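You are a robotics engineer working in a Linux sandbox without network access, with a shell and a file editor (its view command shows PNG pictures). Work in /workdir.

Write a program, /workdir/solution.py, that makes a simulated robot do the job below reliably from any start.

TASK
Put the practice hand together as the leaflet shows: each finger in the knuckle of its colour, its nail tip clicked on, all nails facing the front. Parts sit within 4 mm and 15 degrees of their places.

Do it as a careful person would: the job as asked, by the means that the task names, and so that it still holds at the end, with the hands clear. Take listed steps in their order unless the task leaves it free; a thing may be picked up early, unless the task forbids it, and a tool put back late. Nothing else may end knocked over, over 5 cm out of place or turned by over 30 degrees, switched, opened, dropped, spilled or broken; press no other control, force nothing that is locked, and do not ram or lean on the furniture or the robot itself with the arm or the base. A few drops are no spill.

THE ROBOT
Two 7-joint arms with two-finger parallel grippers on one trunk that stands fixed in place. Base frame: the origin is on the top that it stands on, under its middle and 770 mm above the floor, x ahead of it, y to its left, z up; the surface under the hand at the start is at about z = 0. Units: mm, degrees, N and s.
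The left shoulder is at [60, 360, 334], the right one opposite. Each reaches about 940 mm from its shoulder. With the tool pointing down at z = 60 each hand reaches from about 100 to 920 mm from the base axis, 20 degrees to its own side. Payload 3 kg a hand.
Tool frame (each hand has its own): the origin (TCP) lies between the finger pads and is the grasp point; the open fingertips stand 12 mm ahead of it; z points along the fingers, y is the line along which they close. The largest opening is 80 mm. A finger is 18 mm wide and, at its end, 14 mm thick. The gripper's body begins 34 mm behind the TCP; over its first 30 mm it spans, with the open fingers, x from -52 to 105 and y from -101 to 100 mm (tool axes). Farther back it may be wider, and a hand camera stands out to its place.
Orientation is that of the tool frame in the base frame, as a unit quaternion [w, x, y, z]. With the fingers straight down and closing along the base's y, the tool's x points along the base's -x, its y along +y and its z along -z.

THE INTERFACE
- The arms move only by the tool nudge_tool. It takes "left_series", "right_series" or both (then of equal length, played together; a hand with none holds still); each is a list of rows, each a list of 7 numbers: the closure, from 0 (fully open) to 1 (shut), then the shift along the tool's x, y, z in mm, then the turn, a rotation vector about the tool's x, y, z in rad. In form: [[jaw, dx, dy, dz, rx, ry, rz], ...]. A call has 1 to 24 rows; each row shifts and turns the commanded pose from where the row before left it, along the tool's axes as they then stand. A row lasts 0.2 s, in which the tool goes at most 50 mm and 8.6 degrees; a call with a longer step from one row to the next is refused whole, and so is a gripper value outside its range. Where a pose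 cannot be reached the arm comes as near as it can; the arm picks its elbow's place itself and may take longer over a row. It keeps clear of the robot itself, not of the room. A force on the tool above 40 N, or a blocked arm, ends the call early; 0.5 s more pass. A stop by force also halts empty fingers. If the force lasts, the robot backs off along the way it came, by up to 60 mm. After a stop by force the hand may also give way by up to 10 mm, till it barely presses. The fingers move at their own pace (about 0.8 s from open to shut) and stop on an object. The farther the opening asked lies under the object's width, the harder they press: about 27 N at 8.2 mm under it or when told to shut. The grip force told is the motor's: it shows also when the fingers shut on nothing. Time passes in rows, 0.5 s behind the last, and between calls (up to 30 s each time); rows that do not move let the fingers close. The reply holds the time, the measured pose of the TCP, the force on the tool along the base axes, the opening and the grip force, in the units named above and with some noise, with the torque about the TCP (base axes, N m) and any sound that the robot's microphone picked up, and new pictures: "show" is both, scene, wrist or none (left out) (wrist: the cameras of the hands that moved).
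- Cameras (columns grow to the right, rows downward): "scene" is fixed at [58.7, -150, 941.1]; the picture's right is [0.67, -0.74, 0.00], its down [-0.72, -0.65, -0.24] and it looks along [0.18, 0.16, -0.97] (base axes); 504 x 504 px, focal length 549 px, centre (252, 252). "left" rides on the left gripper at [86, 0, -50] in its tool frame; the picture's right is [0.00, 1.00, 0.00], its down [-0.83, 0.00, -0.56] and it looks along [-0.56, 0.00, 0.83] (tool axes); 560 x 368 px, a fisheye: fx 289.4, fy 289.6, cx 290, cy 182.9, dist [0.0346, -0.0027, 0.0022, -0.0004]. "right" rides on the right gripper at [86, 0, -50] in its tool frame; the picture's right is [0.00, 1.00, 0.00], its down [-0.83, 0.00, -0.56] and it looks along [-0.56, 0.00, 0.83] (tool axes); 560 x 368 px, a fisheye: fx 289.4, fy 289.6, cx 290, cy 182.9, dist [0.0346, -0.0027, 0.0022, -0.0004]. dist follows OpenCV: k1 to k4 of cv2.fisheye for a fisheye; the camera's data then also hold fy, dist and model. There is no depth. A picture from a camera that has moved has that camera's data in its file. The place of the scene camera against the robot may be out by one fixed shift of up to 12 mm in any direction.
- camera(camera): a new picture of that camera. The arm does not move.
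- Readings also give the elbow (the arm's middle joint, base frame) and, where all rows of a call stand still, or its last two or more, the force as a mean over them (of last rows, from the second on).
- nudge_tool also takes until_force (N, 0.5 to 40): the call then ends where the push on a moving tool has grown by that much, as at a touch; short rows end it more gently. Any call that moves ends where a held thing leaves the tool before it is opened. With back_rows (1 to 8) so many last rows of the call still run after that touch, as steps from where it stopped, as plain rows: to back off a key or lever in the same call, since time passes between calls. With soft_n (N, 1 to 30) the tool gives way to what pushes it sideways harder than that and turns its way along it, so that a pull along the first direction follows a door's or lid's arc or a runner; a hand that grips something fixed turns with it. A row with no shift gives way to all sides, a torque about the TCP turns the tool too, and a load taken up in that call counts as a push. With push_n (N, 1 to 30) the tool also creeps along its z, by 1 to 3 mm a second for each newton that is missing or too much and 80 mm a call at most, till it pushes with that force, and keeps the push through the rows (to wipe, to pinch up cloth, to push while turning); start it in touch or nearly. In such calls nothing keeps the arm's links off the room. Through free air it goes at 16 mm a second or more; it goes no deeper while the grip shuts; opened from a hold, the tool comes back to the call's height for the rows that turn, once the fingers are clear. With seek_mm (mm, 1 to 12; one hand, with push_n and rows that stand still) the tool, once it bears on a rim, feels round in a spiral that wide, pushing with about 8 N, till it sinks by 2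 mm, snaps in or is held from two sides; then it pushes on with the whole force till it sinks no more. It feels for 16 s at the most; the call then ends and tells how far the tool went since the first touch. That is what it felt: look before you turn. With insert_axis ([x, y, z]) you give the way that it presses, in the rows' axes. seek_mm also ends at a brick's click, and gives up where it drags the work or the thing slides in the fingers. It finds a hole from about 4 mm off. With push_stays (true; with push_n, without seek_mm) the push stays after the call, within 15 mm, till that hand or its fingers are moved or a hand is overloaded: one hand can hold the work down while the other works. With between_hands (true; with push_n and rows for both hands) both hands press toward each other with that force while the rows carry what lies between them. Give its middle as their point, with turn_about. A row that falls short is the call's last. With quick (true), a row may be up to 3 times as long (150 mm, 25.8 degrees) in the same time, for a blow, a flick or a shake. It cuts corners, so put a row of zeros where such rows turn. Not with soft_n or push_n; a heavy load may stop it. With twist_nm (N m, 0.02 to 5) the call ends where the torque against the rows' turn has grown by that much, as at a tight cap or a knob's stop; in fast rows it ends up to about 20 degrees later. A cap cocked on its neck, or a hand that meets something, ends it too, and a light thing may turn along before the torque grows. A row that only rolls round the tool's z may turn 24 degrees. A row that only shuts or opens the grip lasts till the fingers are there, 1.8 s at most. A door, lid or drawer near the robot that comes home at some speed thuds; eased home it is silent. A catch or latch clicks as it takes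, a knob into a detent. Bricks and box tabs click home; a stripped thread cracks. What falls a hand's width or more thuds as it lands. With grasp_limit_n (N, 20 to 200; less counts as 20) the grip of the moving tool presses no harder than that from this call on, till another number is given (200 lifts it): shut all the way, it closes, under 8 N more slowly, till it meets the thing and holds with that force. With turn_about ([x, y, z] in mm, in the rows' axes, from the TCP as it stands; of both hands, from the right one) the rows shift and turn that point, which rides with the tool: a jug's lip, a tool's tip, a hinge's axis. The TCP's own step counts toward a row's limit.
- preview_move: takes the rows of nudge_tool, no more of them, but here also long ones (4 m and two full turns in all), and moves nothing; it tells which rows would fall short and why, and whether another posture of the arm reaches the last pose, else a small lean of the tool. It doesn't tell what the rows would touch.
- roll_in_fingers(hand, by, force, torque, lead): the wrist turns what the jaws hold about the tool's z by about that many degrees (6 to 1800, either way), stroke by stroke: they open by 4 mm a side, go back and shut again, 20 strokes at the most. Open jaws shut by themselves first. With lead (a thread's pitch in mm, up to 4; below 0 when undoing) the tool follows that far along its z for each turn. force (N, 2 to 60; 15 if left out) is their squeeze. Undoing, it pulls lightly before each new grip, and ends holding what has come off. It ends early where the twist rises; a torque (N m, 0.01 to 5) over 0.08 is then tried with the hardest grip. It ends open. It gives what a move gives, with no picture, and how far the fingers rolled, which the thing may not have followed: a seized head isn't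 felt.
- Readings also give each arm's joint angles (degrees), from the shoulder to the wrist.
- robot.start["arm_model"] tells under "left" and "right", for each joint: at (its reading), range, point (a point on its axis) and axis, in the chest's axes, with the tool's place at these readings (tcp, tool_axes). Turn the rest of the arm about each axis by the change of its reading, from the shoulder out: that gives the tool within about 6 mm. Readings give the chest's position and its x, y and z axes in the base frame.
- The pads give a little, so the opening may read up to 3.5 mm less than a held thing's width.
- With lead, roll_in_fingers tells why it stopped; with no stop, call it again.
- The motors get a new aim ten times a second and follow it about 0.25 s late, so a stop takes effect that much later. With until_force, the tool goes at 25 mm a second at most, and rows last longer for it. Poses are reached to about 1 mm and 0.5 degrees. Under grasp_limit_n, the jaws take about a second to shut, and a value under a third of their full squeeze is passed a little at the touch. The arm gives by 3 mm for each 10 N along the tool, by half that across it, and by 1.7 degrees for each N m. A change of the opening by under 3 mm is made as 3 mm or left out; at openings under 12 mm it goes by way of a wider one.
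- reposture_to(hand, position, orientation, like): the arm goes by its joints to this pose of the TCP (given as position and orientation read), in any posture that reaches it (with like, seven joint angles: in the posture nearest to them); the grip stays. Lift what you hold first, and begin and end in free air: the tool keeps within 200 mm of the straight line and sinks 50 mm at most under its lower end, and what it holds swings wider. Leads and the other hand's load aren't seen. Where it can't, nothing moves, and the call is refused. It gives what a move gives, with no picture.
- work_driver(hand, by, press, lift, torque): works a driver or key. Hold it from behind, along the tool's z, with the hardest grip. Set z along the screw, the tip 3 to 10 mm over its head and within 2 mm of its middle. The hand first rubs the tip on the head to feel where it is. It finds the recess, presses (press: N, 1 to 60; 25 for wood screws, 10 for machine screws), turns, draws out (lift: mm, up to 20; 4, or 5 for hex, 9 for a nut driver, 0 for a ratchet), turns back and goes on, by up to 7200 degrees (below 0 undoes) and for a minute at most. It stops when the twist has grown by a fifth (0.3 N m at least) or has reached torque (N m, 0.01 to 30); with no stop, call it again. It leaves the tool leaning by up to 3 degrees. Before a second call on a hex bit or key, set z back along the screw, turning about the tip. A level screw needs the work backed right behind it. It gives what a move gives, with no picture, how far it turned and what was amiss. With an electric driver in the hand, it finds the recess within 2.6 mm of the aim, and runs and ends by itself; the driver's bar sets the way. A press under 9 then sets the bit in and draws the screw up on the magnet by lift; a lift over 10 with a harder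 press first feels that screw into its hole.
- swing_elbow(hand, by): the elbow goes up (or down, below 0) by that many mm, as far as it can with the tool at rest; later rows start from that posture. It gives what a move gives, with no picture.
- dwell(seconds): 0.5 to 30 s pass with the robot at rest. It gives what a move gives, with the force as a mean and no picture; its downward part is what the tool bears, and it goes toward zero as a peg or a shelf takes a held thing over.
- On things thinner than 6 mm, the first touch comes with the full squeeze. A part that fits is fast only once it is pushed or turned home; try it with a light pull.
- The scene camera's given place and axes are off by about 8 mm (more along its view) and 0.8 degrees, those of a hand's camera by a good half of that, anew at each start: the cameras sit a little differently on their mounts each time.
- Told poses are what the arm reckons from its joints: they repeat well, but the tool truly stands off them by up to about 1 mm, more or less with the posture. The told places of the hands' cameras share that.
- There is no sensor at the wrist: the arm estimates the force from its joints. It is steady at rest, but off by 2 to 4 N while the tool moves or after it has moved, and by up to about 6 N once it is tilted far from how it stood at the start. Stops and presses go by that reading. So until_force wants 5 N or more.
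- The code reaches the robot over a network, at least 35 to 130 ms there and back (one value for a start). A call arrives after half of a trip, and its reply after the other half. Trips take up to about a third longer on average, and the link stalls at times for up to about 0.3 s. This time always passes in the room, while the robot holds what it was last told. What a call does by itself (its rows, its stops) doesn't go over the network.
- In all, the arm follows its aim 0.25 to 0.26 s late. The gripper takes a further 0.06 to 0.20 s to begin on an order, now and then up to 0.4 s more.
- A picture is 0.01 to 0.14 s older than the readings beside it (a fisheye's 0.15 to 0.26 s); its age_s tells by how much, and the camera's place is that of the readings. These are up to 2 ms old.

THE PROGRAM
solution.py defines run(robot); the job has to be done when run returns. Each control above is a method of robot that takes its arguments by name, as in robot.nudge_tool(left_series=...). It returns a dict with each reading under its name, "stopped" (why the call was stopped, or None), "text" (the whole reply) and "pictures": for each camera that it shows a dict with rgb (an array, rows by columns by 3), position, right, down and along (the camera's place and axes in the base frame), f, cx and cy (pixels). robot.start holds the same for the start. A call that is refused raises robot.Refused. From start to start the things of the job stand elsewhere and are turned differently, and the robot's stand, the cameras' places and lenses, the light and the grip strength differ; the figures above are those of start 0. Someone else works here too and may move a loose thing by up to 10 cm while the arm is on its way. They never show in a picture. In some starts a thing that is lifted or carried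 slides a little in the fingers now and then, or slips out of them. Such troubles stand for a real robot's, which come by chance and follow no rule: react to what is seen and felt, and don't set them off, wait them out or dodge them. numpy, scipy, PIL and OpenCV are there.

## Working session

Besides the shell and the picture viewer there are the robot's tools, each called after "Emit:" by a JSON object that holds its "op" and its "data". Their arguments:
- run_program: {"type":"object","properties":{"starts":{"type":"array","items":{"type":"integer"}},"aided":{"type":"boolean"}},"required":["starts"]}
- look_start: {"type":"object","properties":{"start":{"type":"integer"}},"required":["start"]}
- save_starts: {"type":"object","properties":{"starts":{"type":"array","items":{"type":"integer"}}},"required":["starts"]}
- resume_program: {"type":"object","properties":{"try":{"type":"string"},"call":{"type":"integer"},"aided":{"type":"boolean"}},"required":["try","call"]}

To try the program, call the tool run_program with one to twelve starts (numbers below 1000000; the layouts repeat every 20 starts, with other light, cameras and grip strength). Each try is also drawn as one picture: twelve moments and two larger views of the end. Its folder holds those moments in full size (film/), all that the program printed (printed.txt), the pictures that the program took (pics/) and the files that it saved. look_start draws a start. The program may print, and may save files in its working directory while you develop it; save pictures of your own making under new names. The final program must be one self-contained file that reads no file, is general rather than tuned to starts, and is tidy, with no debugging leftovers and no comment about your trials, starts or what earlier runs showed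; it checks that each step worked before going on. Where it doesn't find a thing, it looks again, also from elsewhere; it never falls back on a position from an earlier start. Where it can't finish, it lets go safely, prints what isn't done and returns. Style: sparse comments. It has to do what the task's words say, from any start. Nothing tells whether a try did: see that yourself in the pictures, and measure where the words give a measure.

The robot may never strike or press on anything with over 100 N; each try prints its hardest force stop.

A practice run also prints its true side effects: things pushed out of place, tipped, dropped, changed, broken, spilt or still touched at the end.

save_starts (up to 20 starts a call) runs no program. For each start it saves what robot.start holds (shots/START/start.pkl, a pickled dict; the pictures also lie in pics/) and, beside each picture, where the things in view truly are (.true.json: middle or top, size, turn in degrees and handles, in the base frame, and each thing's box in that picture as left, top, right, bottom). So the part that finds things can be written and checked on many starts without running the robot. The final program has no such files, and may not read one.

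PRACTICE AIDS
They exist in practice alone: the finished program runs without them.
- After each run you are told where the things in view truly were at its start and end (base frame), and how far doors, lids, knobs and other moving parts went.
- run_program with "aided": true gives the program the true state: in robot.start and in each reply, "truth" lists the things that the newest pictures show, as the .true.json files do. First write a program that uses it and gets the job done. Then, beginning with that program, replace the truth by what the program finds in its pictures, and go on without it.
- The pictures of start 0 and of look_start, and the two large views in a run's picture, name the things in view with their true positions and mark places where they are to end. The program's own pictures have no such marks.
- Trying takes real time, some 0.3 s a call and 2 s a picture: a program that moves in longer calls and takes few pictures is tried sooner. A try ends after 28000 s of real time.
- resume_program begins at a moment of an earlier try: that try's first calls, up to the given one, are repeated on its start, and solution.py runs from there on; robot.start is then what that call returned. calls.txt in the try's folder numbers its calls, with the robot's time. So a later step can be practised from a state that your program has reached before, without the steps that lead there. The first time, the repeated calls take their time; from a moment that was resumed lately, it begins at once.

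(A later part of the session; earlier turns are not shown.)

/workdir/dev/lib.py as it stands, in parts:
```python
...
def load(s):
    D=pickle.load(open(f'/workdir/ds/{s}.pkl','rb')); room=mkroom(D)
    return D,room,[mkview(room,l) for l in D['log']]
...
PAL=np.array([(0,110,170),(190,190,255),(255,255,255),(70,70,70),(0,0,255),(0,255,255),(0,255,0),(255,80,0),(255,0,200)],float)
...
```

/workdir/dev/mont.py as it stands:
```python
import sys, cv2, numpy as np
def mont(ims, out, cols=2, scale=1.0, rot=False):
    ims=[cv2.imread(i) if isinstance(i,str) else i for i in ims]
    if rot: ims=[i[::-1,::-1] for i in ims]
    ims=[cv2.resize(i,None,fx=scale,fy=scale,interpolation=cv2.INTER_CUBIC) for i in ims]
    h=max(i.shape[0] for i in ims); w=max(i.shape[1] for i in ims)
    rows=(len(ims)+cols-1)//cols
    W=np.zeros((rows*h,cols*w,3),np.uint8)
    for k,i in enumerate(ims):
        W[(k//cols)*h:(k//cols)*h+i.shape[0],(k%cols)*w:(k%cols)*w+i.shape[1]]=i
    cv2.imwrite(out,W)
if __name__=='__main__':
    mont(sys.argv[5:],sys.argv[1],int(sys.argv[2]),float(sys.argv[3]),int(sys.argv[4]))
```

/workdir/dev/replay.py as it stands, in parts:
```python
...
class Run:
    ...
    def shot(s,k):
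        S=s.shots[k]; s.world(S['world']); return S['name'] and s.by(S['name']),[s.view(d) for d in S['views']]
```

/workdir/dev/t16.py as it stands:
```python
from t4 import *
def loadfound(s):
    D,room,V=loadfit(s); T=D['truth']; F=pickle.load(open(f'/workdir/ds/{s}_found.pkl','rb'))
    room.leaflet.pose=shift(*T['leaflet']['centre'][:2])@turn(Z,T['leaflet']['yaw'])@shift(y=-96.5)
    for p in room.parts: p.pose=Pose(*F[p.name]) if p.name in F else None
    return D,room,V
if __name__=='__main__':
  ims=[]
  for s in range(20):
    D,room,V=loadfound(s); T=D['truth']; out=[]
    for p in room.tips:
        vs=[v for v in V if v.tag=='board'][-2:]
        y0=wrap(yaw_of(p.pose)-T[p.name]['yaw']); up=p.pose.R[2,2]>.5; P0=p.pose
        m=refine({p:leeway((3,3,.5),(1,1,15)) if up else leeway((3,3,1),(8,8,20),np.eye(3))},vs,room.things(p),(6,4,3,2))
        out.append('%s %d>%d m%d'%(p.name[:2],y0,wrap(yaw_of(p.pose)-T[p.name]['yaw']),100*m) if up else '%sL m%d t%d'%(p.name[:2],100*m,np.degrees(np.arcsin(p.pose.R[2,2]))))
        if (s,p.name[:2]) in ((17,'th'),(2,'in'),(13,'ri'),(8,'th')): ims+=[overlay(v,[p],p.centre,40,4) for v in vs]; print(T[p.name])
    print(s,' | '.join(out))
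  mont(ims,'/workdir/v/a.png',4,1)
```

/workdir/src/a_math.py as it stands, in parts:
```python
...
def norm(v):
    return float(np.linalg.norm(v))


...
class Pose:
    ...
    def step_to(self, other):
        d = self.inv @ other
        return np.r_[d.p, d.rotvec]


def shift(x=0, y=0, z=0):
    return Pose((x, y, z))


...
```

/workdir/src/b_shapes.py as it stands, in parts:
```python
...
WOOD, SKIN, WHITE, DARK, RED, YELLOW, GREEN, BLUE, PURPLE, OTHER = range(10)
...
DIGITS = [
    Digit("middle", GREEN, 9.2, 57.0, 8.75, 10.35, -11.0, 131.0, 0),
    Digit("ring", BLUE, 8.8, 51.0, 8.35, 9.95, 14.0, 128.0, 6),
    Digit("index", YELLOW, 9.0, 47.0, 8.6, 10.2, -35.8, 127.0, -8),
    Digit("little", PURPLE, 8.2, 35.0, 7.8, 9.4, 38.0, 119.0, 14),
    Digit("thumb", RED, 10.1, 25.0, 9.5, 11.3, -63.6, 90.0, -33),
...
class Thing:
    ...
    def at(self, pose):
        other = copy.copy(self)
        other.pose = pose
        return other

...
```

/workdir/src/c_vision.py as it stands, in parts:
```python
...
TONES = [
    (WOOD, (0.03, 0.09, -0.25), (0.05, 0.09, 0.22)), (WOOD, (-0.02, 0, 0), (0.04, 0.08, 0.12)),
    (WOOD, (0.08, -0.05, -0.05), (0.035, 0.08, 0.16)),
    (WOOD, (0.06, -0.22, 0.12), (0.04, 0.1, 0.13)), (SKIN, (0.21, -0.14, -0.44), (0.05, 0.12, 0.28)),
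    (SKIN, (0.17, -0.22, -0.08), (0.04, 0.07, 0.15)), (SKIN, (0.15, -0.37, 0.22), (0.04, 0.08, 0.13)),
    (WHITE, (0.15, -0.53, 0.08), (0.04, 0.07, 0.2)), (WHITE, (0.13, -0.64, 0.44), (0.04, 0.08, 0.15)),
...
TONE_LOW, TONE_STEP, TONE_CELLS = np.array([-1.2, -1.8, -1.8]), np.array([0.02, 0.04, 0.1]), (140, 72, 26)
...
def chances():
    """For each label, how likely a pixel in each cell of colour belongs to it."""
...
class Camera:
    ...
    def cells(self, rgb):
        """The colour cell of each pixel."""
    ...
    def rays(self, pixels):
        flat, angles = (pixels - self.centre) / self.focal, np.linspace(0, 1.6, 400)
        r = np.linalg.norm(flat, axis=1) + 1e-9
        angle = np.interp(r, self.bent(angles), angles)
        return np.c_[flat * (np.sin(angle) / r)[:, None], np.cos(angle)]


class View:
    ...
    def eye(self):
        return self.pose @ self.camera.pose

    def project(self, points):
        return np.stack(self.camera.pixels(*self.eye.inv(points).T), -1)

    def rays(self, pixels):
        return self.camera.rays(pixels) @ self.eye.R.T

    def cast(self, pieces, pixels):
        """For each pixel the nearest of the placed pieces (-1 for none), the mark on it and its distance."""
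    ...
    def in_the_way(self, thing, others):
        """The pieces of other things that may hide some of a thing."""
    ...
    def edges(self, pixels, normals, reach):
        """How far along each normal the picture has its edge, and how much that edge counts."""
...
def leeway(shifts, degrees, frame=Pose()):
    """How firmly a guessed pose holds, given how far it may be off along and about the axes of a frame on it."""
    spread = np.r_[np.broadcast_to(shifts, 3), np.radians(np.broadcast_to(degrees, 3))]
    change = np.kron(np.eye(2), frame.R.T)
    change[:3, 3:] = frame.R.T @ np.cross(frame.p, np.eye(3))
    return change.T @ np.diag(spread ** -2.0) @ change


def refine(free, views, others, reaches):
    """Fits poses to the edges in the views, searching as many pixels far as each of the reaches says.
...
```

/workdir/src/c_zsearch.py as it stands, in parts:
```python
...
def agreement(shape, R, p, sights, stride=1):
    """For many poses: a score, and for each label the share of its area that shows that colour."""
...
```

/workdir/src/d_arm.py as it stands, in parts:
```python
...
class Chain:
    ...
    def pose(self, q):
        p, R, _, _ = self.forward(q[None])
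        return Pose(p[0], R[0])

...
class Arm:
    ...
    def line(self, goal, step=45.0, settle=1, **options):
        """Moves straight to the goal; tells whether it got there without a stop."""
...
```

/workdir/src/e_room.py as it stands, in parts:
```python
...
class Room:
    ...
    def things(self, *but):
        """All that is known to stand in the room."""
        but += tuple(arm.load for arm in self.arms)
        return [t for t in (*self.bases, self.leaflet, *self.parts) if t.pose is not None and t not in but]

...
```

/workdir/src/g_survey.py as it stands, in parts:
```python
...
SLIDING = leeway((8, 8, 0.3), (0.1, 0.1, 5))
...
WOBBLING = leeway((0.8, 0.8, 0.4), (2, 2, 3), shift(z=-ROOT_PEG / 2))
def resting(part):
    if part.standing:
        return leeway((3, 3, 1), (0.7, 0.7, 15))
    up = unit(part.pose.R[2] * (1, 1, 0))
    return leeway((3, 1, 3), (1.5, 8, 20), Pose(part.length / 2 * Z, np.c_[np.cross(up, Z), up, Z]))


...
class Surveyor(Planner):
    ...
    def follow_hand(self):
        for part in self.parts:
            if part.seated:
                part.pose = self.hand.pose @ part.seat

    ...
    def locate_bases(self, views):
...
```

```bash
cd /workdir/dev; cat > t54.py <<'E'
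from t16 import *
S=[]
def tones_of(v,pix):
    idx=np.array(np.unravel_index(v.cells[pix[:,1],pix[:,0]],TONE_CELLS)).T
    return TONE_LOW+TONE_STEP*idx
for s in range(20):
    D,room,V=loadfound(s); T=D['truth']
    for ti,p in enumerate(room.tips):
        if p.pose is None: continue
        vs=[v for v in V if v.tag=='board'][-2:]
        m=refine({p:resting(p)},vs,room.things(p),(6,4,3,2))
        if m<0.55: continue
        for v in V:
            d=norm(v.eye.p-p.centre)
            if d>480: continue
            c=v.project(p.centre)
            if (np.abs(c-v.camera.size/2)>v.camera.size/2-45).any(): continue
            G=(np.stack(np.meshgrid(np.arange(-40,41),np.arange(-40,41)),-1).reshape(-1,2)+c.round()).astype(int)
            P=[(q,p.pose) for q in p.shape.pieces]+v.in_the_way(p,room.things(p))
            first,_,_=v.cast(P,G.astype(float)); pix=G[first==1]
            if len(pix)>10: S.append(np.c_[np.full((len(pix),4),(s,ti,d,p.standing)),tones_of(v,pix),v.cells[pix[:,1],pix[:,0]],v.rgb[pix[:,1],pix[:,0]]])
np.save('/workdir/ds/nails.npy',np.vstack(S))
E
python3 t54.py; cat > t55.py <<'E'
from lib import *
S=np.load('/workdir/ds/nails.npy'); C=chances()
for ti in (1,3):
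    print(DIGITS[ti].name,' '.join('%d%s:%d/%d'%(s,'' if S[m][0,3] else 'L',100*C[BLUE,S[m,7].astype(int)].mean(),100*C[PURPLE,S[m,7].astype(int)].mean()) for s in range(20) for m in [(S[:,0]==s)&(S[:,1]==ti)] if m.any()))
ims=[]
for a,b in ((4,5),(4,6)):
    im=np.zeros((420,560,3),np.float32)
    for ti,ch in ((1,(0,1)),(3,(2,))):
        q=S[S[:,1]==ti]; x=((q[:,a]+1.2)/0.02*4).astype(int).clip(0,556); y=((q[:,b]+1.8)*140).round().astype(int).clip(0,400)
        H=np.zeros((420,560),np.float32); np.add.at(H,(y,x),1); H=cv2.GaussianBlur(H,(0,0),4 if b==5 else 7); H=np.sqrt(H/np.percentile(H,99.8))*255
        for c in ch: im[...,c]+=H
    for t in np.arange(-1,1.6,.5): cv2.line(im,(int((t+1.2)*200),0),(int((t+1.2)*200),420),(70,70,70))
    for t in np.arange(-1.5,1.1,.5): cv2.line(im,(0,int((t+1.8)*140)),(560,int((t+1.8)*140)),(70,70,70))
    ims.append(im.clip(0,255).astype(np.uint8))
g=np.indices(TONE_CELLS)
for L in (4,10):
    cl=(np.moveaxis(C[:9].reshape(9,*TONE_CELLS)[:,:,:,L],0,-1)@PAL).astype(np.uint8).transpose(1,0,2)
    ims.append(cv2.resize(cl,(560,403),interpolation=cv2.INTER_NEAREST))
mont(ims,'/workdir/v/a.png',2)
E
python3 t55.py
```

```text
ring 0:86/11 1:85/11 2:86/10 3L:83/8 4:77/19 5:71/24 6:92/5 7:86/9 8L:87/2 9:82/15 10L:86/3 11:85/9 12:90/6 13:94/4 14:88/10 15L:38/37 16:88/9 17:87/9 18:91/6 19L:85/6
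little 0:10/83 1:6/89 2:6/89 3:10/83 4:8/83 5L:6/91 6L:16/74 7:12/79 8L:17/66 9:7/86 10:8/88 11:9/85 12:8/87 13:8/89 14L:17/67 15L:8/88 16:7/88 17:10/84 18:10/85 19L:21/59
```

View /workdir/v/a.png

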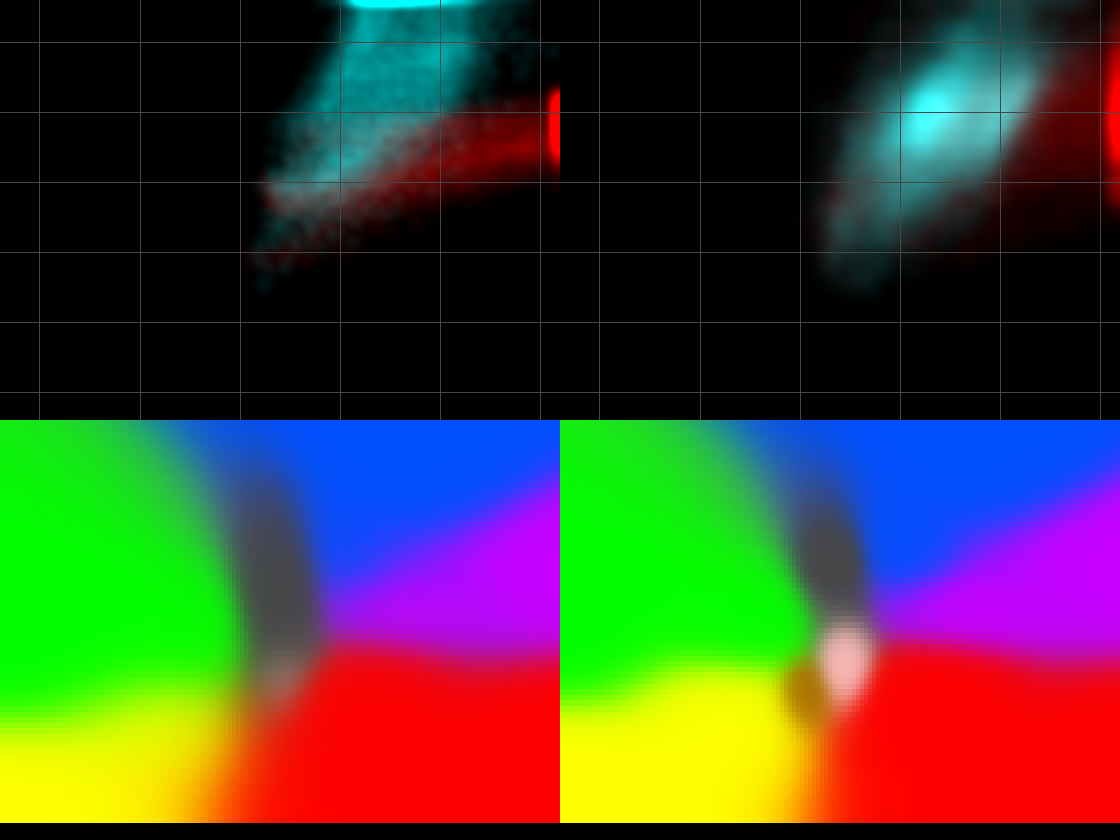

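```bash
cd /workdir/dev; cat > t56.py <<'E'
from lib import *
import lib
S=np.load('/workdir/ds/nails.npy')
q=S[(S[:,0]==15)&(S[:,1]==1)]; print(np.percentile(q[:,4:7],[10,25,50,75,90],axis=0).T)
q=S[(S[:,0]==19)&(S[:,1]==3)]; print(np.percentile(q[:,4:7],[10,25,50,75,90],axis=0).T)
base=list(TONES)
for blob in [((0.7,-0.65,-1.1),(0.17,0.2,0.3)),((0.65,-0.6,-1.0),(0.17,0.22,0.3)),((0.7,-0.7,-1.2),(0.2,0.25,0.3)),((0.6,-0.5,-1.1),(0.15,0.2,0.3))]:
    TONES[:]=base+[(BLUE,*blob)]; chances.cache_clear(); C=chances()
    print(blob)
    for ti in (1,3):
        L=[(C[BLUE,S[m,7].astype(int)].mean(),C[PURPLE,S[m,7].astype(int)].mean(),s) for s in range(20) for m in [(S[:,0]==s)&(S[:,1]==ti)] if m.any()]
        L.sort(key=lambda l:(l[0]/l[1])*(1 if ti==1 else -1))
        print('  ',DIGITS[ti].name,['%d: %.2f/%.2f'%(s,a,b) for a,b,s in L[:4]])
E
python3 t56.py
```

```text
[[ 0.26  0.42  0.66  0.96  1.1 ]
 [-1.48 -1.04 -0.6  -0.36 -0.2 ]
 [-1.2  -1.   -0.8  -0.5  -0.3 ]]
[[ 0.26  0.48  0.92  1.3   1.58]
 [-1.   -0.92 -0.8  -0.48 -0.32]
 [-1.8  -1.6  -1.4  -1.   -0.6 ]]
((0.7, -0.65, -1.1), (0.17, 0.2, 0.3))
   ring ['15: 0.52/0.26', '5: 0.82/0.15', '4: 0.86/0.11', '9: 0.88/0.10']
   little ['19: 0.35/0.48', '14: 0.28/0.58', '7: 0.29/0.63', '8: 0.24/0.61']
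((0.65, -0.6, -1.0), (0.17, 0.22, 0.3))
   ring ['15: 0.54/0.24', '5: 0.83/0.14', '4: 0.86/0.11', '9: 0.88/0.10']
   little ['19: 0.33/0.50', '7: 0.29/0.63', '14: 0.27/0.59', '8: 0.23/0.62']
((0.7, -0.7, -1.2), (0.2, 0.25, 0.3))
   ring ['15: 0.49/0.28', '5: 0.81/0.16', '4: 0.85/0.12', '9: 0.87/0.11']
   little ['19: 0.37/0.46', '14: 0.27/0.58', '8: 0.24/0.61', '7: 0.26/0.66']
((0.6, -0.5, -1.1), (0.15, 0.2, 0.3))
   ring ['15: 0.53/0.26', '5: 0.81/0.16', '4: 0.85/0.12', '9: 0.87/0.11']
   little ['19: 0.33/0.51', '14: 0.25/0.62', '7: 0.26/0.67', '8: 0.22/0.64']
```

```bash
cd /workdir; grep -v "  step\| turn \|nail tip \[" runs/025_start15/log.txt | awk '/fit#181/{f=1} f' | cut -c1-150 | head -64; python3 dev/mont.py v/a.png 3 1 0 runs/025_start15/s111_seated.jpg runs/025_start15/s18[0-9]_*.jpg
```

```text
c1343 t2167 r1954 fit#181 little nail tip 0.77 [-0.08 -0.72 -2.86  0.61  0.55  5.63]
c1347 t2173 r1959 grip 0.00 [ 0.24 -0.09  0.59] [-0.8  1.6  1.7]
c1351 t2176 r1963 load#182 little nail tip 0.81 [ 0.01 -0.    0.44  0.27  0.16  1.66]
c1358 t2185 r1976 load#183 little nail tip 0.76 [-0.01  0.15  0.48  0.15  0.02  2.16]
c1358 t2185 r1976 base#184 little finger 0.53 False [-1.08  0.53  0.06 -0.14 -1.46 -0.24]
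c1358 t2185 r1976 trouble#185 the place of the little nail tip is not where it was @ assemble:1430 step:1445 insert:1559
c1391 t2241 r2046 bases ['finger block', 'nail tip board', 'practice hand']
c1391 t2241 r2047 bases met 0.56
c1411 t2279 r2089 calibrated 0.60 [array([ 2.33, -3.24, 12.42, -0.07,  0.43,  0.31]), array([-6.71,  1.53,  3.7 , -0.31, -0.04, -0.04])]
c1411 t2279 r2089 shares middle finger 0.64 0.26
c1411 t2279 r2089 shares ring finger 0.00 0.00
c1411 t2279 r2089 shares index finger 0.35 0.47
c1411 t2279 r2089 shares little finger 0.00 0.00
c1411 t2279 r2089 shares thumb finger 0.00 0.00
c1411 t2279 r2089 shares middle nail tip 0.57 0.59
c1411 t2279 r2089 shares index nail tip 0.54 0.82
c1411 t2279 r2094 parts 1 6 3
c1432 t2323 r2141 parts 2 6 5
c1483 t2403 r2236 parts 2 6 5
c1533 t2484 r2327 parts 3 6 1
c1533 t2484 r2335 parts 3 6 0
c1533 t2484 r2335 survey#186 
     practice hand [262.9 -24.9  65.9] z1.00 yaw-102 
     finger block [283.5 237.8   9.8] z1.00 yaw84 
     nail tip board [ 289.4 -249.6    5.9] z1.00 yaw33 
     leaflet [621.7 -79.7 132.5] z1.00 yaw-103 
     middle finger [265.2 -14.  157. ] z1.00 yaw-102 
     ring finger [259.4 -40.8 150.9] z0.99 yaw-102 
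     index finger [271.   13.  147.8] z0.99 yaw-102 
     little finger [115.5 354.6  26.5] z1.00 yaw6 
     thumb finger [277.4  42.4  98.4] z0.84 yaw-102 
c1539 t2511 r2359 loose 0.35 0.36
c1539 t2511 r2359 load#187 little nail tip 0.35 [ 0.01  0.05 -2.    0.02 -0.01  6.28]
c1539 t2511 r2359 base#188 little finger 0.04 False [ 0.01  0.    0.   -0.    0.02  0.  ]
c1539 t2511 r2359 trouble#189 the place of the little nail tip is not where it was @ assemble:1430 step:1445 insert:1559
c1572 t2563 r2412 bases ['nail tip board', 'finger block', 'practice hand']
c1572 t2563 r2413 bases met 0.67
c1594 t2604 r2454 calibrated 0.79 [array([ 1.62, -3.82, 11.83, -0.25,  0.52,  0.39]), array([-6.83,  1.79,  3.23, -0.15, -0.01, -0.15])]
c1594 t2604 r2454 shares middle finger 0.62 0.29
c1594 t2604 r2454 shares ring finger 0.77 0.19
c1594 t2604 r2454 shares index finger 0.45 0.19
c1594 t2604 r2454 shares thumb finger 0.00 0.00
c1594 t2604 r2454 shares middle nail tip 0.47 0.62
c1594 t2604 r2454 shares index nail tip 0.43 0.82
c1594 t2604 r2457 parts 2 4 1
c1606 t2629 r2484 parts 2 4 3
c1618 t2657 r2506   !nudge_tool stopped in row 22 (right hand): the held thing left the tool; the commanded pose is now the measured one []
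c1623 t2664 r2518 parts 2 4 5
c1670 t2737 r2579 parts 2 4 5
c1724 t2824 r2648 parts 2 4 0
c1724 t2824 r2648 shares little finger 0.72 0.50
c1724 t2824 r2649 survey#190 
     practice hand [263.1 -24.9  67. ] z1.00 yaw-102 
     finger block [283.6 237.7  10. ] z1.00 yaw-96 
     nail tip board [ 284.  -243.1    5. ] z1.00 yaw97 
     leaflet [623.4 -81.9 132.5] z1.00 yaw-104 
     middle finger [265.3 -14.3 158.1] z1.00 yaw-102 
     ring finger [259.5 -41.  151.9] z0.99 yaw-102 
     index finger [271.2  12.7 149. ] z0.99 yaw-102 
     little finger [254.8 -65.9 133.2] z0.97 yaw-102 
     thumb finger [277.7  42.3  99.7] z0.84 yaw-102 
c1724 t2824 r2649 trouble#191 no part that is due can be found and reached @ assemble:1430 step:1459
c1724 t2824 r2649 end
```

View /workdir/v/a.png

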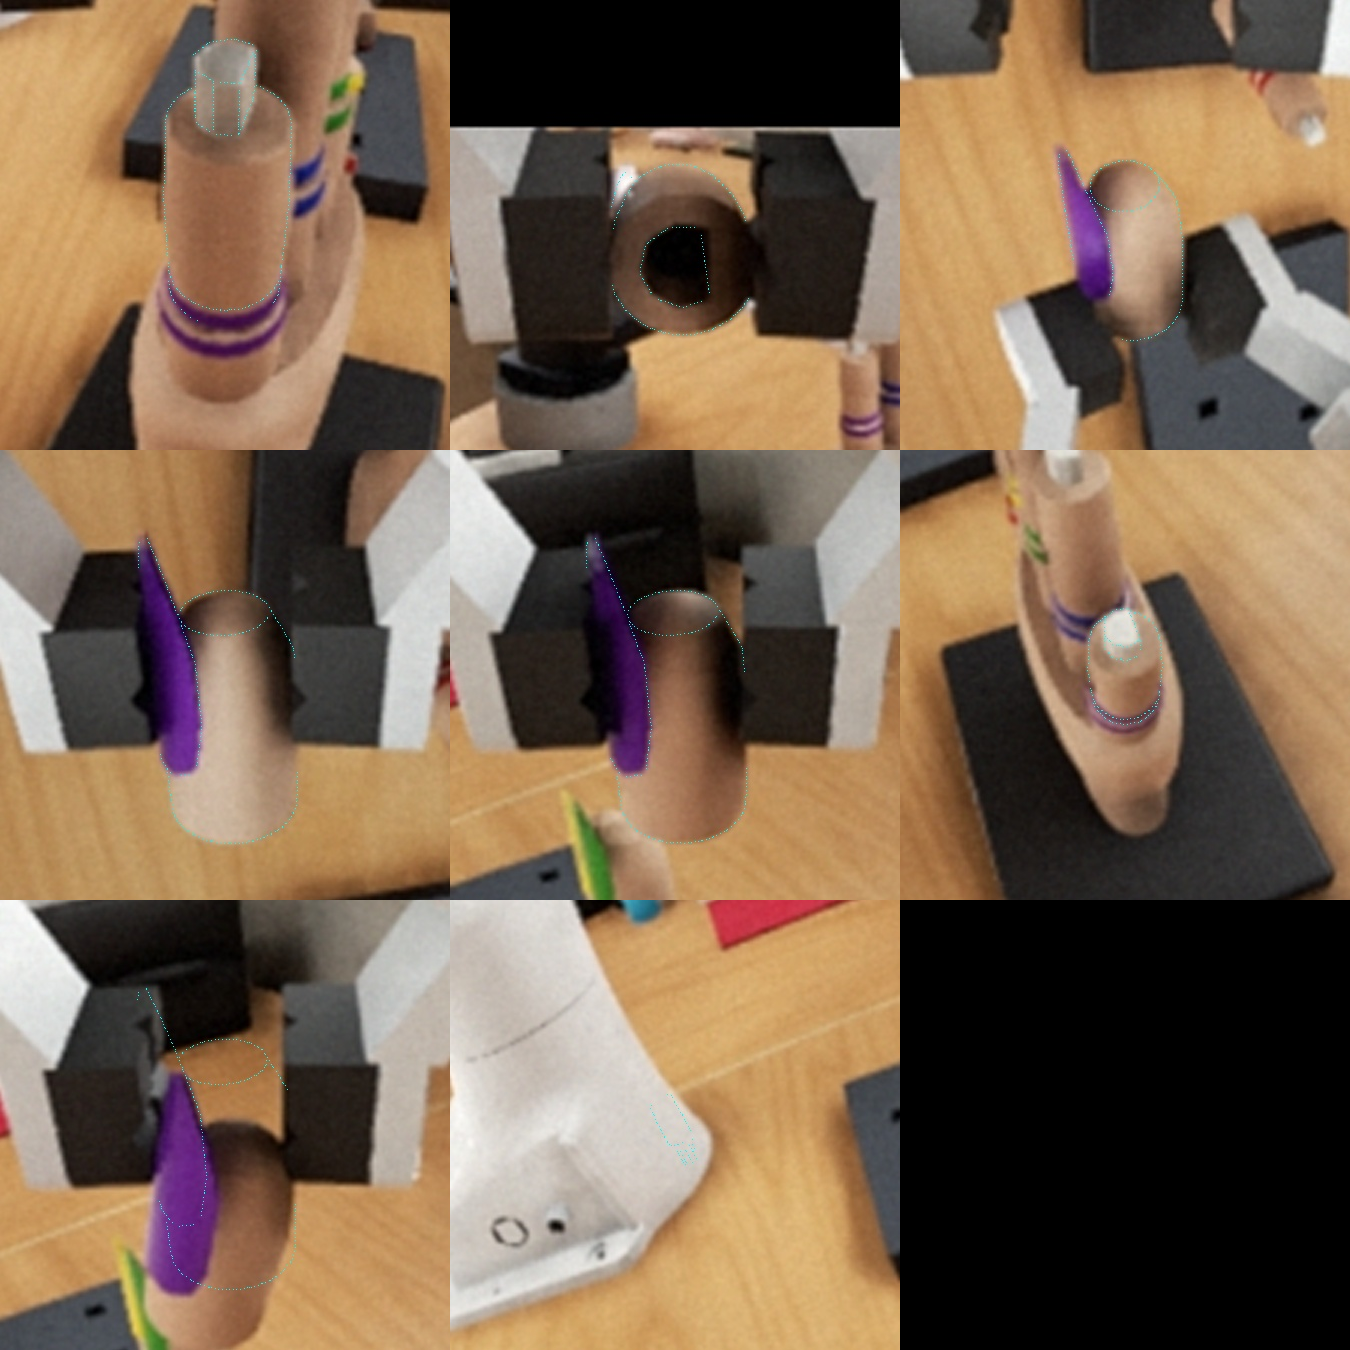

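```bash
cd /workdir
cd dev; cat > t57.py <<'E'
from replay import *
rng=np.random.default_rng(0); S=[]
G=np.stack(np.meshgrid(np.arange(0,560,2.),np.arange(0,368,2.)),-1)
for ri,(n,ks) in enumerate((('025_start1',(0,96)),('025_start3',(0,56,119)),('025_start7',(105,218)),('025_start15',(85,133)),('018_start20',(0,)))):
    r=Run(n); j=r.job
    for k in ks:
        _,views=r.shot(k)
        j.locate_bases([v for v in views if v.eye.p[2]>325][:6])
        free={**dict.fromkeys(j.bases,SLIDING),**{a.camera:leeway(4,.6) for a in j.arms}}
        refine(free,views[:14],j.things(*j.bases),(4,2)); j.follow_hand()
        for v in views[:14]:
            th=j.things(); P=[(p,t.pose) for t in th+v.carried for p in t.shape.pieces]; own=[t for t in th+v.carried for p in t.shape.pieces]
            g=G.reshape(-1,2); first,mark,depth=v.cast(P,g); lab=np.zeros(len(g),int)
            for i,(p,_) in enumerate(P):
                m=first==i
                lab[m]=p.label if p.faceted else np.array([q.label for q in (p,*p.marks)])[mark[m]]
                if own[i] is j.hand and p.label==SKIN: lab[m]+=20
                if own[i] is j.leaflet or own[i] in v.carried: lab[m]=-1
            rr=v.rays(g); q=v.eye.p+rr*(-v.eye.p[2]/np.minimum(rr[:,2],-1e-3))[:,None]
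            lab[(lab==0)&~((q[:,0]>170)&(q[:,0]<420)&(abs(q[:,1])<400))]=-1
            L=lab.reshape(G.shape[:2]).astype(np.float32); kk=np.ones((3,3)); pure=(cv2.erode(L,kk)==cv2.dilate(L,kk)).ravel()
            cells=v.cells[::2,::2].ravel()
            for l in (0,1,2,3,21):
                i=np.flatnonzero((lab==l)&pure)
                if len(i)>5: i=rng.choice(i,min(len(i),400),replace=False); S.append(np.c_[np.full((len(i),2),(ri,l)),cells[i]])
np.save('/workdir/ds/c2.npy',np.vstack(S))
E
python3 t57.py; cat > t58.py <<'E'
from lib import *
S=np.load('/workdir/ds/c2.npy'); C=chances()
T=TONE_LOW+TONE_STEP*np.array(np.unravel_index(S[:,2],TONE_CELLS)).T
for l in (0,1,21,2,3):
    print(l,[(C[:9,S[(S[:,1]==l)&(S[:,0]==r),2]].mean(1)*100).round().astype(int).tolist() for r in range(5)])
ims=[]
for lo,hi in ((-2,-.9),(-.9,-.55),(-.55,-.2),(-.2,2)):
    im=np.zeros((320,320,3),np.float32)
    for l,ch in (((0,),1),((1,21),2),((3,),0)):
        m=np.isin(S[:,1],l); q=T[m&(T[:,2]>lo)&(T[:,2]<=hi)]
        x=((q[:,0]+.3)*320).astype(int).clip(0,319); y=((q[:,1]+1)*160).astype(int).clip(0,319)
        H=np.zeros((320,320),np.float32); np.add.at(H,(y,x),1); im[...,ch]+=np.sqrt(cv2.GaussianBlur(H,(0,0),4)/m.sum())*22000
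    for t in np.arange(-.2,.7,.2): cv2.line(im,(int((t+.3)*320),0),(int((t+.3)*320),320),(70,70,70))
    for t in np.arange(-.8,1,.4): cv2.line(im,(0,int((t+1)*160)),(320,int((t+1)*160)),(70,70,70))
    ims.append(im.clip(0,255).astype(np.uint8))
for L in (7,11,14,18):
    cl=(np.moveaxis(C[:9].reshape(9,*TONE_CELLS)[:,45:95,20:70,L],0,-1)@PAL).clip(0,255).astype(np.uint8).transpose(1,0,2)
    ims.append(cv2.resize(cl,(320,320),interpolation=cv2.INTER_NEAREST))
mont(ims,'/workdir/v/a.png',4)
E
python3 t58.py
```

```text
0 [[93, 5, 0, 0, 0, 1, 0, 0, 0], [93, 6, 0, 0, 0, 0, 0, 0, 0], [95, 2, 0, 0, 0, 1, 2, 0, 0], [97, 2, 0, 0, 0, 1, 0, 0, 0], [98, 1, 0, 0, 0, 0, 0, 0, 0]]
1 [[10, 87, 3, 0, 1, 0, 0, 0, 0], [6, 92, 2, 0, 1, 0, 0, 0, 0], [17, 80, 8, 0, 0, 0, 0, 0, 0], [22, 77, 2, 0, 0, 0, 0, 0, 0], [13, 84, 4, 1, 0, 0, 1, 0, 0]]
21 [[13, 82, 3, 1, 2, 0, 0, 0, 0], [8, 87, 1, 1, 2, 0, 0, 0, 0], [13, 84, 3, 1, 0, 0, 0, 0, 0], [15, 82, 1, 1, 0, 0, 0, 0, 0], [15, 81, 4, 1, 0, 0, 1, 0, 0]]
2 [[0, 74, 86, 0, 0, 0, 0, 0, 0], [0, 72, 89, 0, 0, 0, 0, 0, 0], [0, 72, 92, 0, 0, 0, 0, 0, 0], [0, 71, 94, 0, 0, 0, 0, 0, 0], [0, 70, 98, 0, 0, 0, 0, 0, 0]]
3 [[0, 3, 3, 94, 0, 0, 1, 1, 1], [0, 2, 1, 96, 0, 0, 1, 1, 1], [0, 3, 3, 94, 0, 0, 0, 1, 1], [0, 1, 0, 97, 0, 0, 0, 1, 1], [0, 1, 0, 98, 0, 0, 0, 1, 0]]
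```

View /workdir/v/a.png

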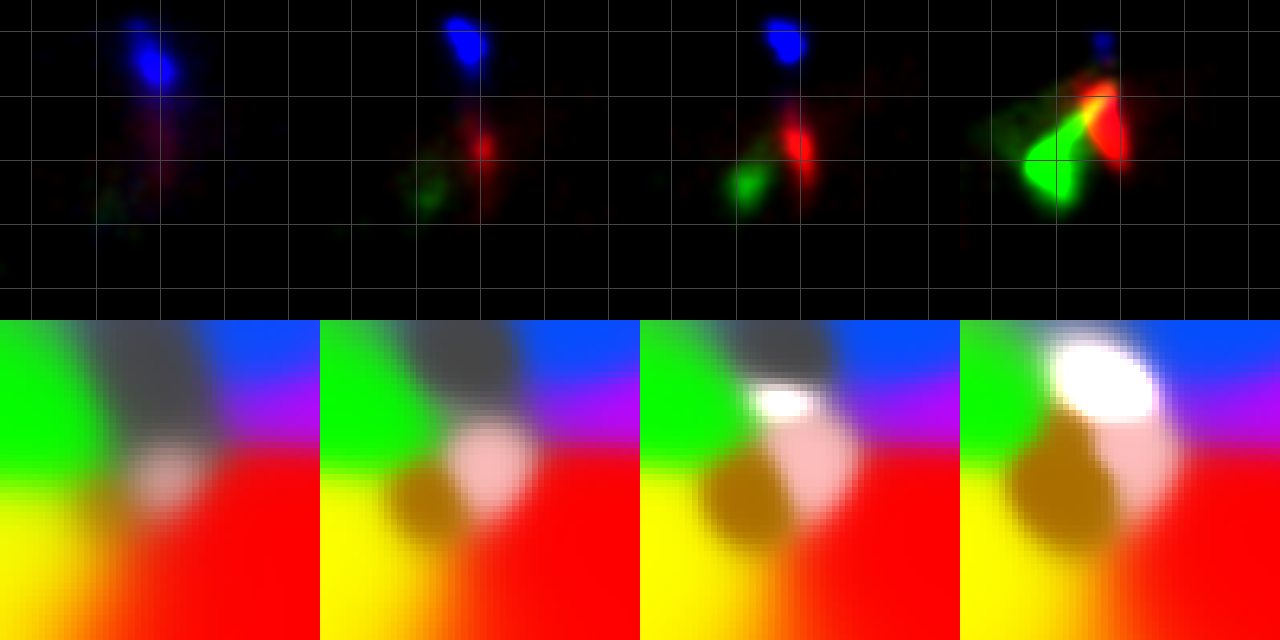

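```bash
cd /workdir/dev; cat > t59.py <<'E'
from replay import *
ST=leeway((1.5,1.5,.02),(.02,.02,.7),shift(z=110))
for n in sys.argv[1:]:
    r=Run(n); j=r.job; acc=[]; hand=None; last=None
    for k,S in enumerate(r.shots):
        if S['tag']=='survey': r.shot(k); hand=j.hand.pose
        if S['tag']=='fit': acc=[]
        if S['tag']!='base' or S['name']=='practice hand': continue
        f,vs=r.shot(k); acc+=vs; old=f.pose@shift(z=f.length)
        j.hand.pose=hand or j.hand.pose; b=j.hand.pose; j.follow_hand()
        mh=refine({j.hand:ST},acc[-3:],j.things(j.hand),(6,4,3,2)); j.follow_hand(); hand=j.hand.pose
        mf=refine({f:WOBBLING},acc[-3:],j.things(f),(6,4,3,2))
        print(n,k,f.name,'hand %.2f'%mh,(b.step_to(hand)*(1,1,1,57,57,57))[[0,1,5]],'finger %.2f'%mf,old.step_to(f.pose@shift(z=f.length))*(1,1,1,57,57,57),flush=True)
E
python3 t59.py 025_start7 025_start15
```

```text
025_start7 246 ring finger hand 0.76 [ 0.84 -0.18  0.08] finger 0.78 [-1.01 -0.56  1.26  0.75  0.22  0.09]
025_start7 248 ring finger hand 0.73 [0.01 0.14 0.02] finger 0.78 [-1.14 -0.53  1.27  0.58 -0.03 -0.04]
025_start7 250 ring finger hand 0.74 [ 0.03 -0.    0.01] finger 0.77 [-1.21 -0.49  1.28  0.5  -0.16  0.06]
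025_start7 255 little finger hand 0.81 [ 0.16 -0.03 -0.1 ] finger 0.69 [-0.74 -0.38  1.22  1.11  0.66 -0.14]
025_start7 257 little finger hand 0.79 [-0.27  0.02 -0.05] finger 0.71 [-0.68 -0.63  1.08  0.73  0.35 -0.26]
025_start7 259 little finger hand 0.78 [-0.   -0.08 -0.  ] finger 0.68 [-0.69 -0.63  1.09  0.48 -0.1  -0.39]
025_start7 264 thumb finger hand 0.68 [-1.47 -0.51 -0.  ] finger 0.66 [-0.27 -0.46  2.38  0.67  1.34  0.1 ]
025_start7 266 thumb finger hand 0.61 [ 2.31 -0.12 -0.04] finger 0.64 [-1.   -0.27  1.02  0.18 -1.02  0.34]
025_start7 268 thumb finger hand 0.61 [0.19 0.09 0.01] finger 0.67 [-1.09 -0.3   0.94  0.27 -1.53  0.88]
025_start7 275 middle finger hand 0.89 [ 0.26  1.29 -0.04] finger 0.68 [ 0.75 -0.28  1.12  0.86  0.69 -0.1 ]
025_start7 277 middle finger hand 0.84 [ 0.03  0.07 -0.05] finger 0.72 [ 0.75 -0.27  1.01  0.47  0.49  0.07]
025_start7 279 middle finger hand 0.83 [-0.07  0.01  0.  ] finger 0.74 [ 0.79 -0.24  0.93  0.28  0.48 -0.34]
025_start7 286 index finger hand 0.75 [0.22 0.01 0.09] finger 0.71 [-0.52 -0.02  1.07  0.81 -0.41 -0.15]
025_start7 288 index finger hand 0.73 [-0.   -0.01  0.01] finger 0.69 [-0.64  0.02  0.96  0.58 -0.33  0.09]
025_start7 290 index finger hand 0.73 [-0.05  0.06 -0.02] finger 0.65 [-0.73  0.05  0.9   0.5  -0.28  0.28]
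025_start15 164 middle finger hand 0.79 [ 1.46 -1.01  0.13] finger 0.84 [-1.67 -0.52  1.85  0.25 -0.59  0.09]
025_start15 166 middle finger hand 0.77 [-0.06  0.05  0.01] finger 0.80 [-1.64 -0.51  1.71  0.32 -0.76  0.51]
025_start15 168 middle finger hand 0.77 [ 0.05  0.05 -0.01] finger 0.78 [-1.52 -0.48  1.64  0.29 -0.74  0.5 ]
025_start15 173 index finger hand 0.76 [ 0.07 -0.45 -0.06] finger 0.70 [-1.15 -0.34  1.98 -0.01 -0.36  0.15]
025_start15 175 index finger hand 0.73 [ 0.24 -0.15 -0.08] finger 0.73 [-1.5  -0.5   1.81  0.21 -0.66 -0.53]
025_start15 177 index finger hand 0.73 [ 0.09 -0.01 -0.02] finger 0.72 [-1.7  -0.49  1.61  0.24 -1.06  0.36]
025_start15 184 little finger hand 0.71 [-0.25  0.76  0.07] finger 0.64 [ 0.57 -0.2   1.78  0.3   1.79  0.13]
025_start15 188 little finger hand 0.60 [-0.94  0.37  0.06] finger 0.05 [ 0.02 -0.   -0.    0.    0.02  0.  ]
```

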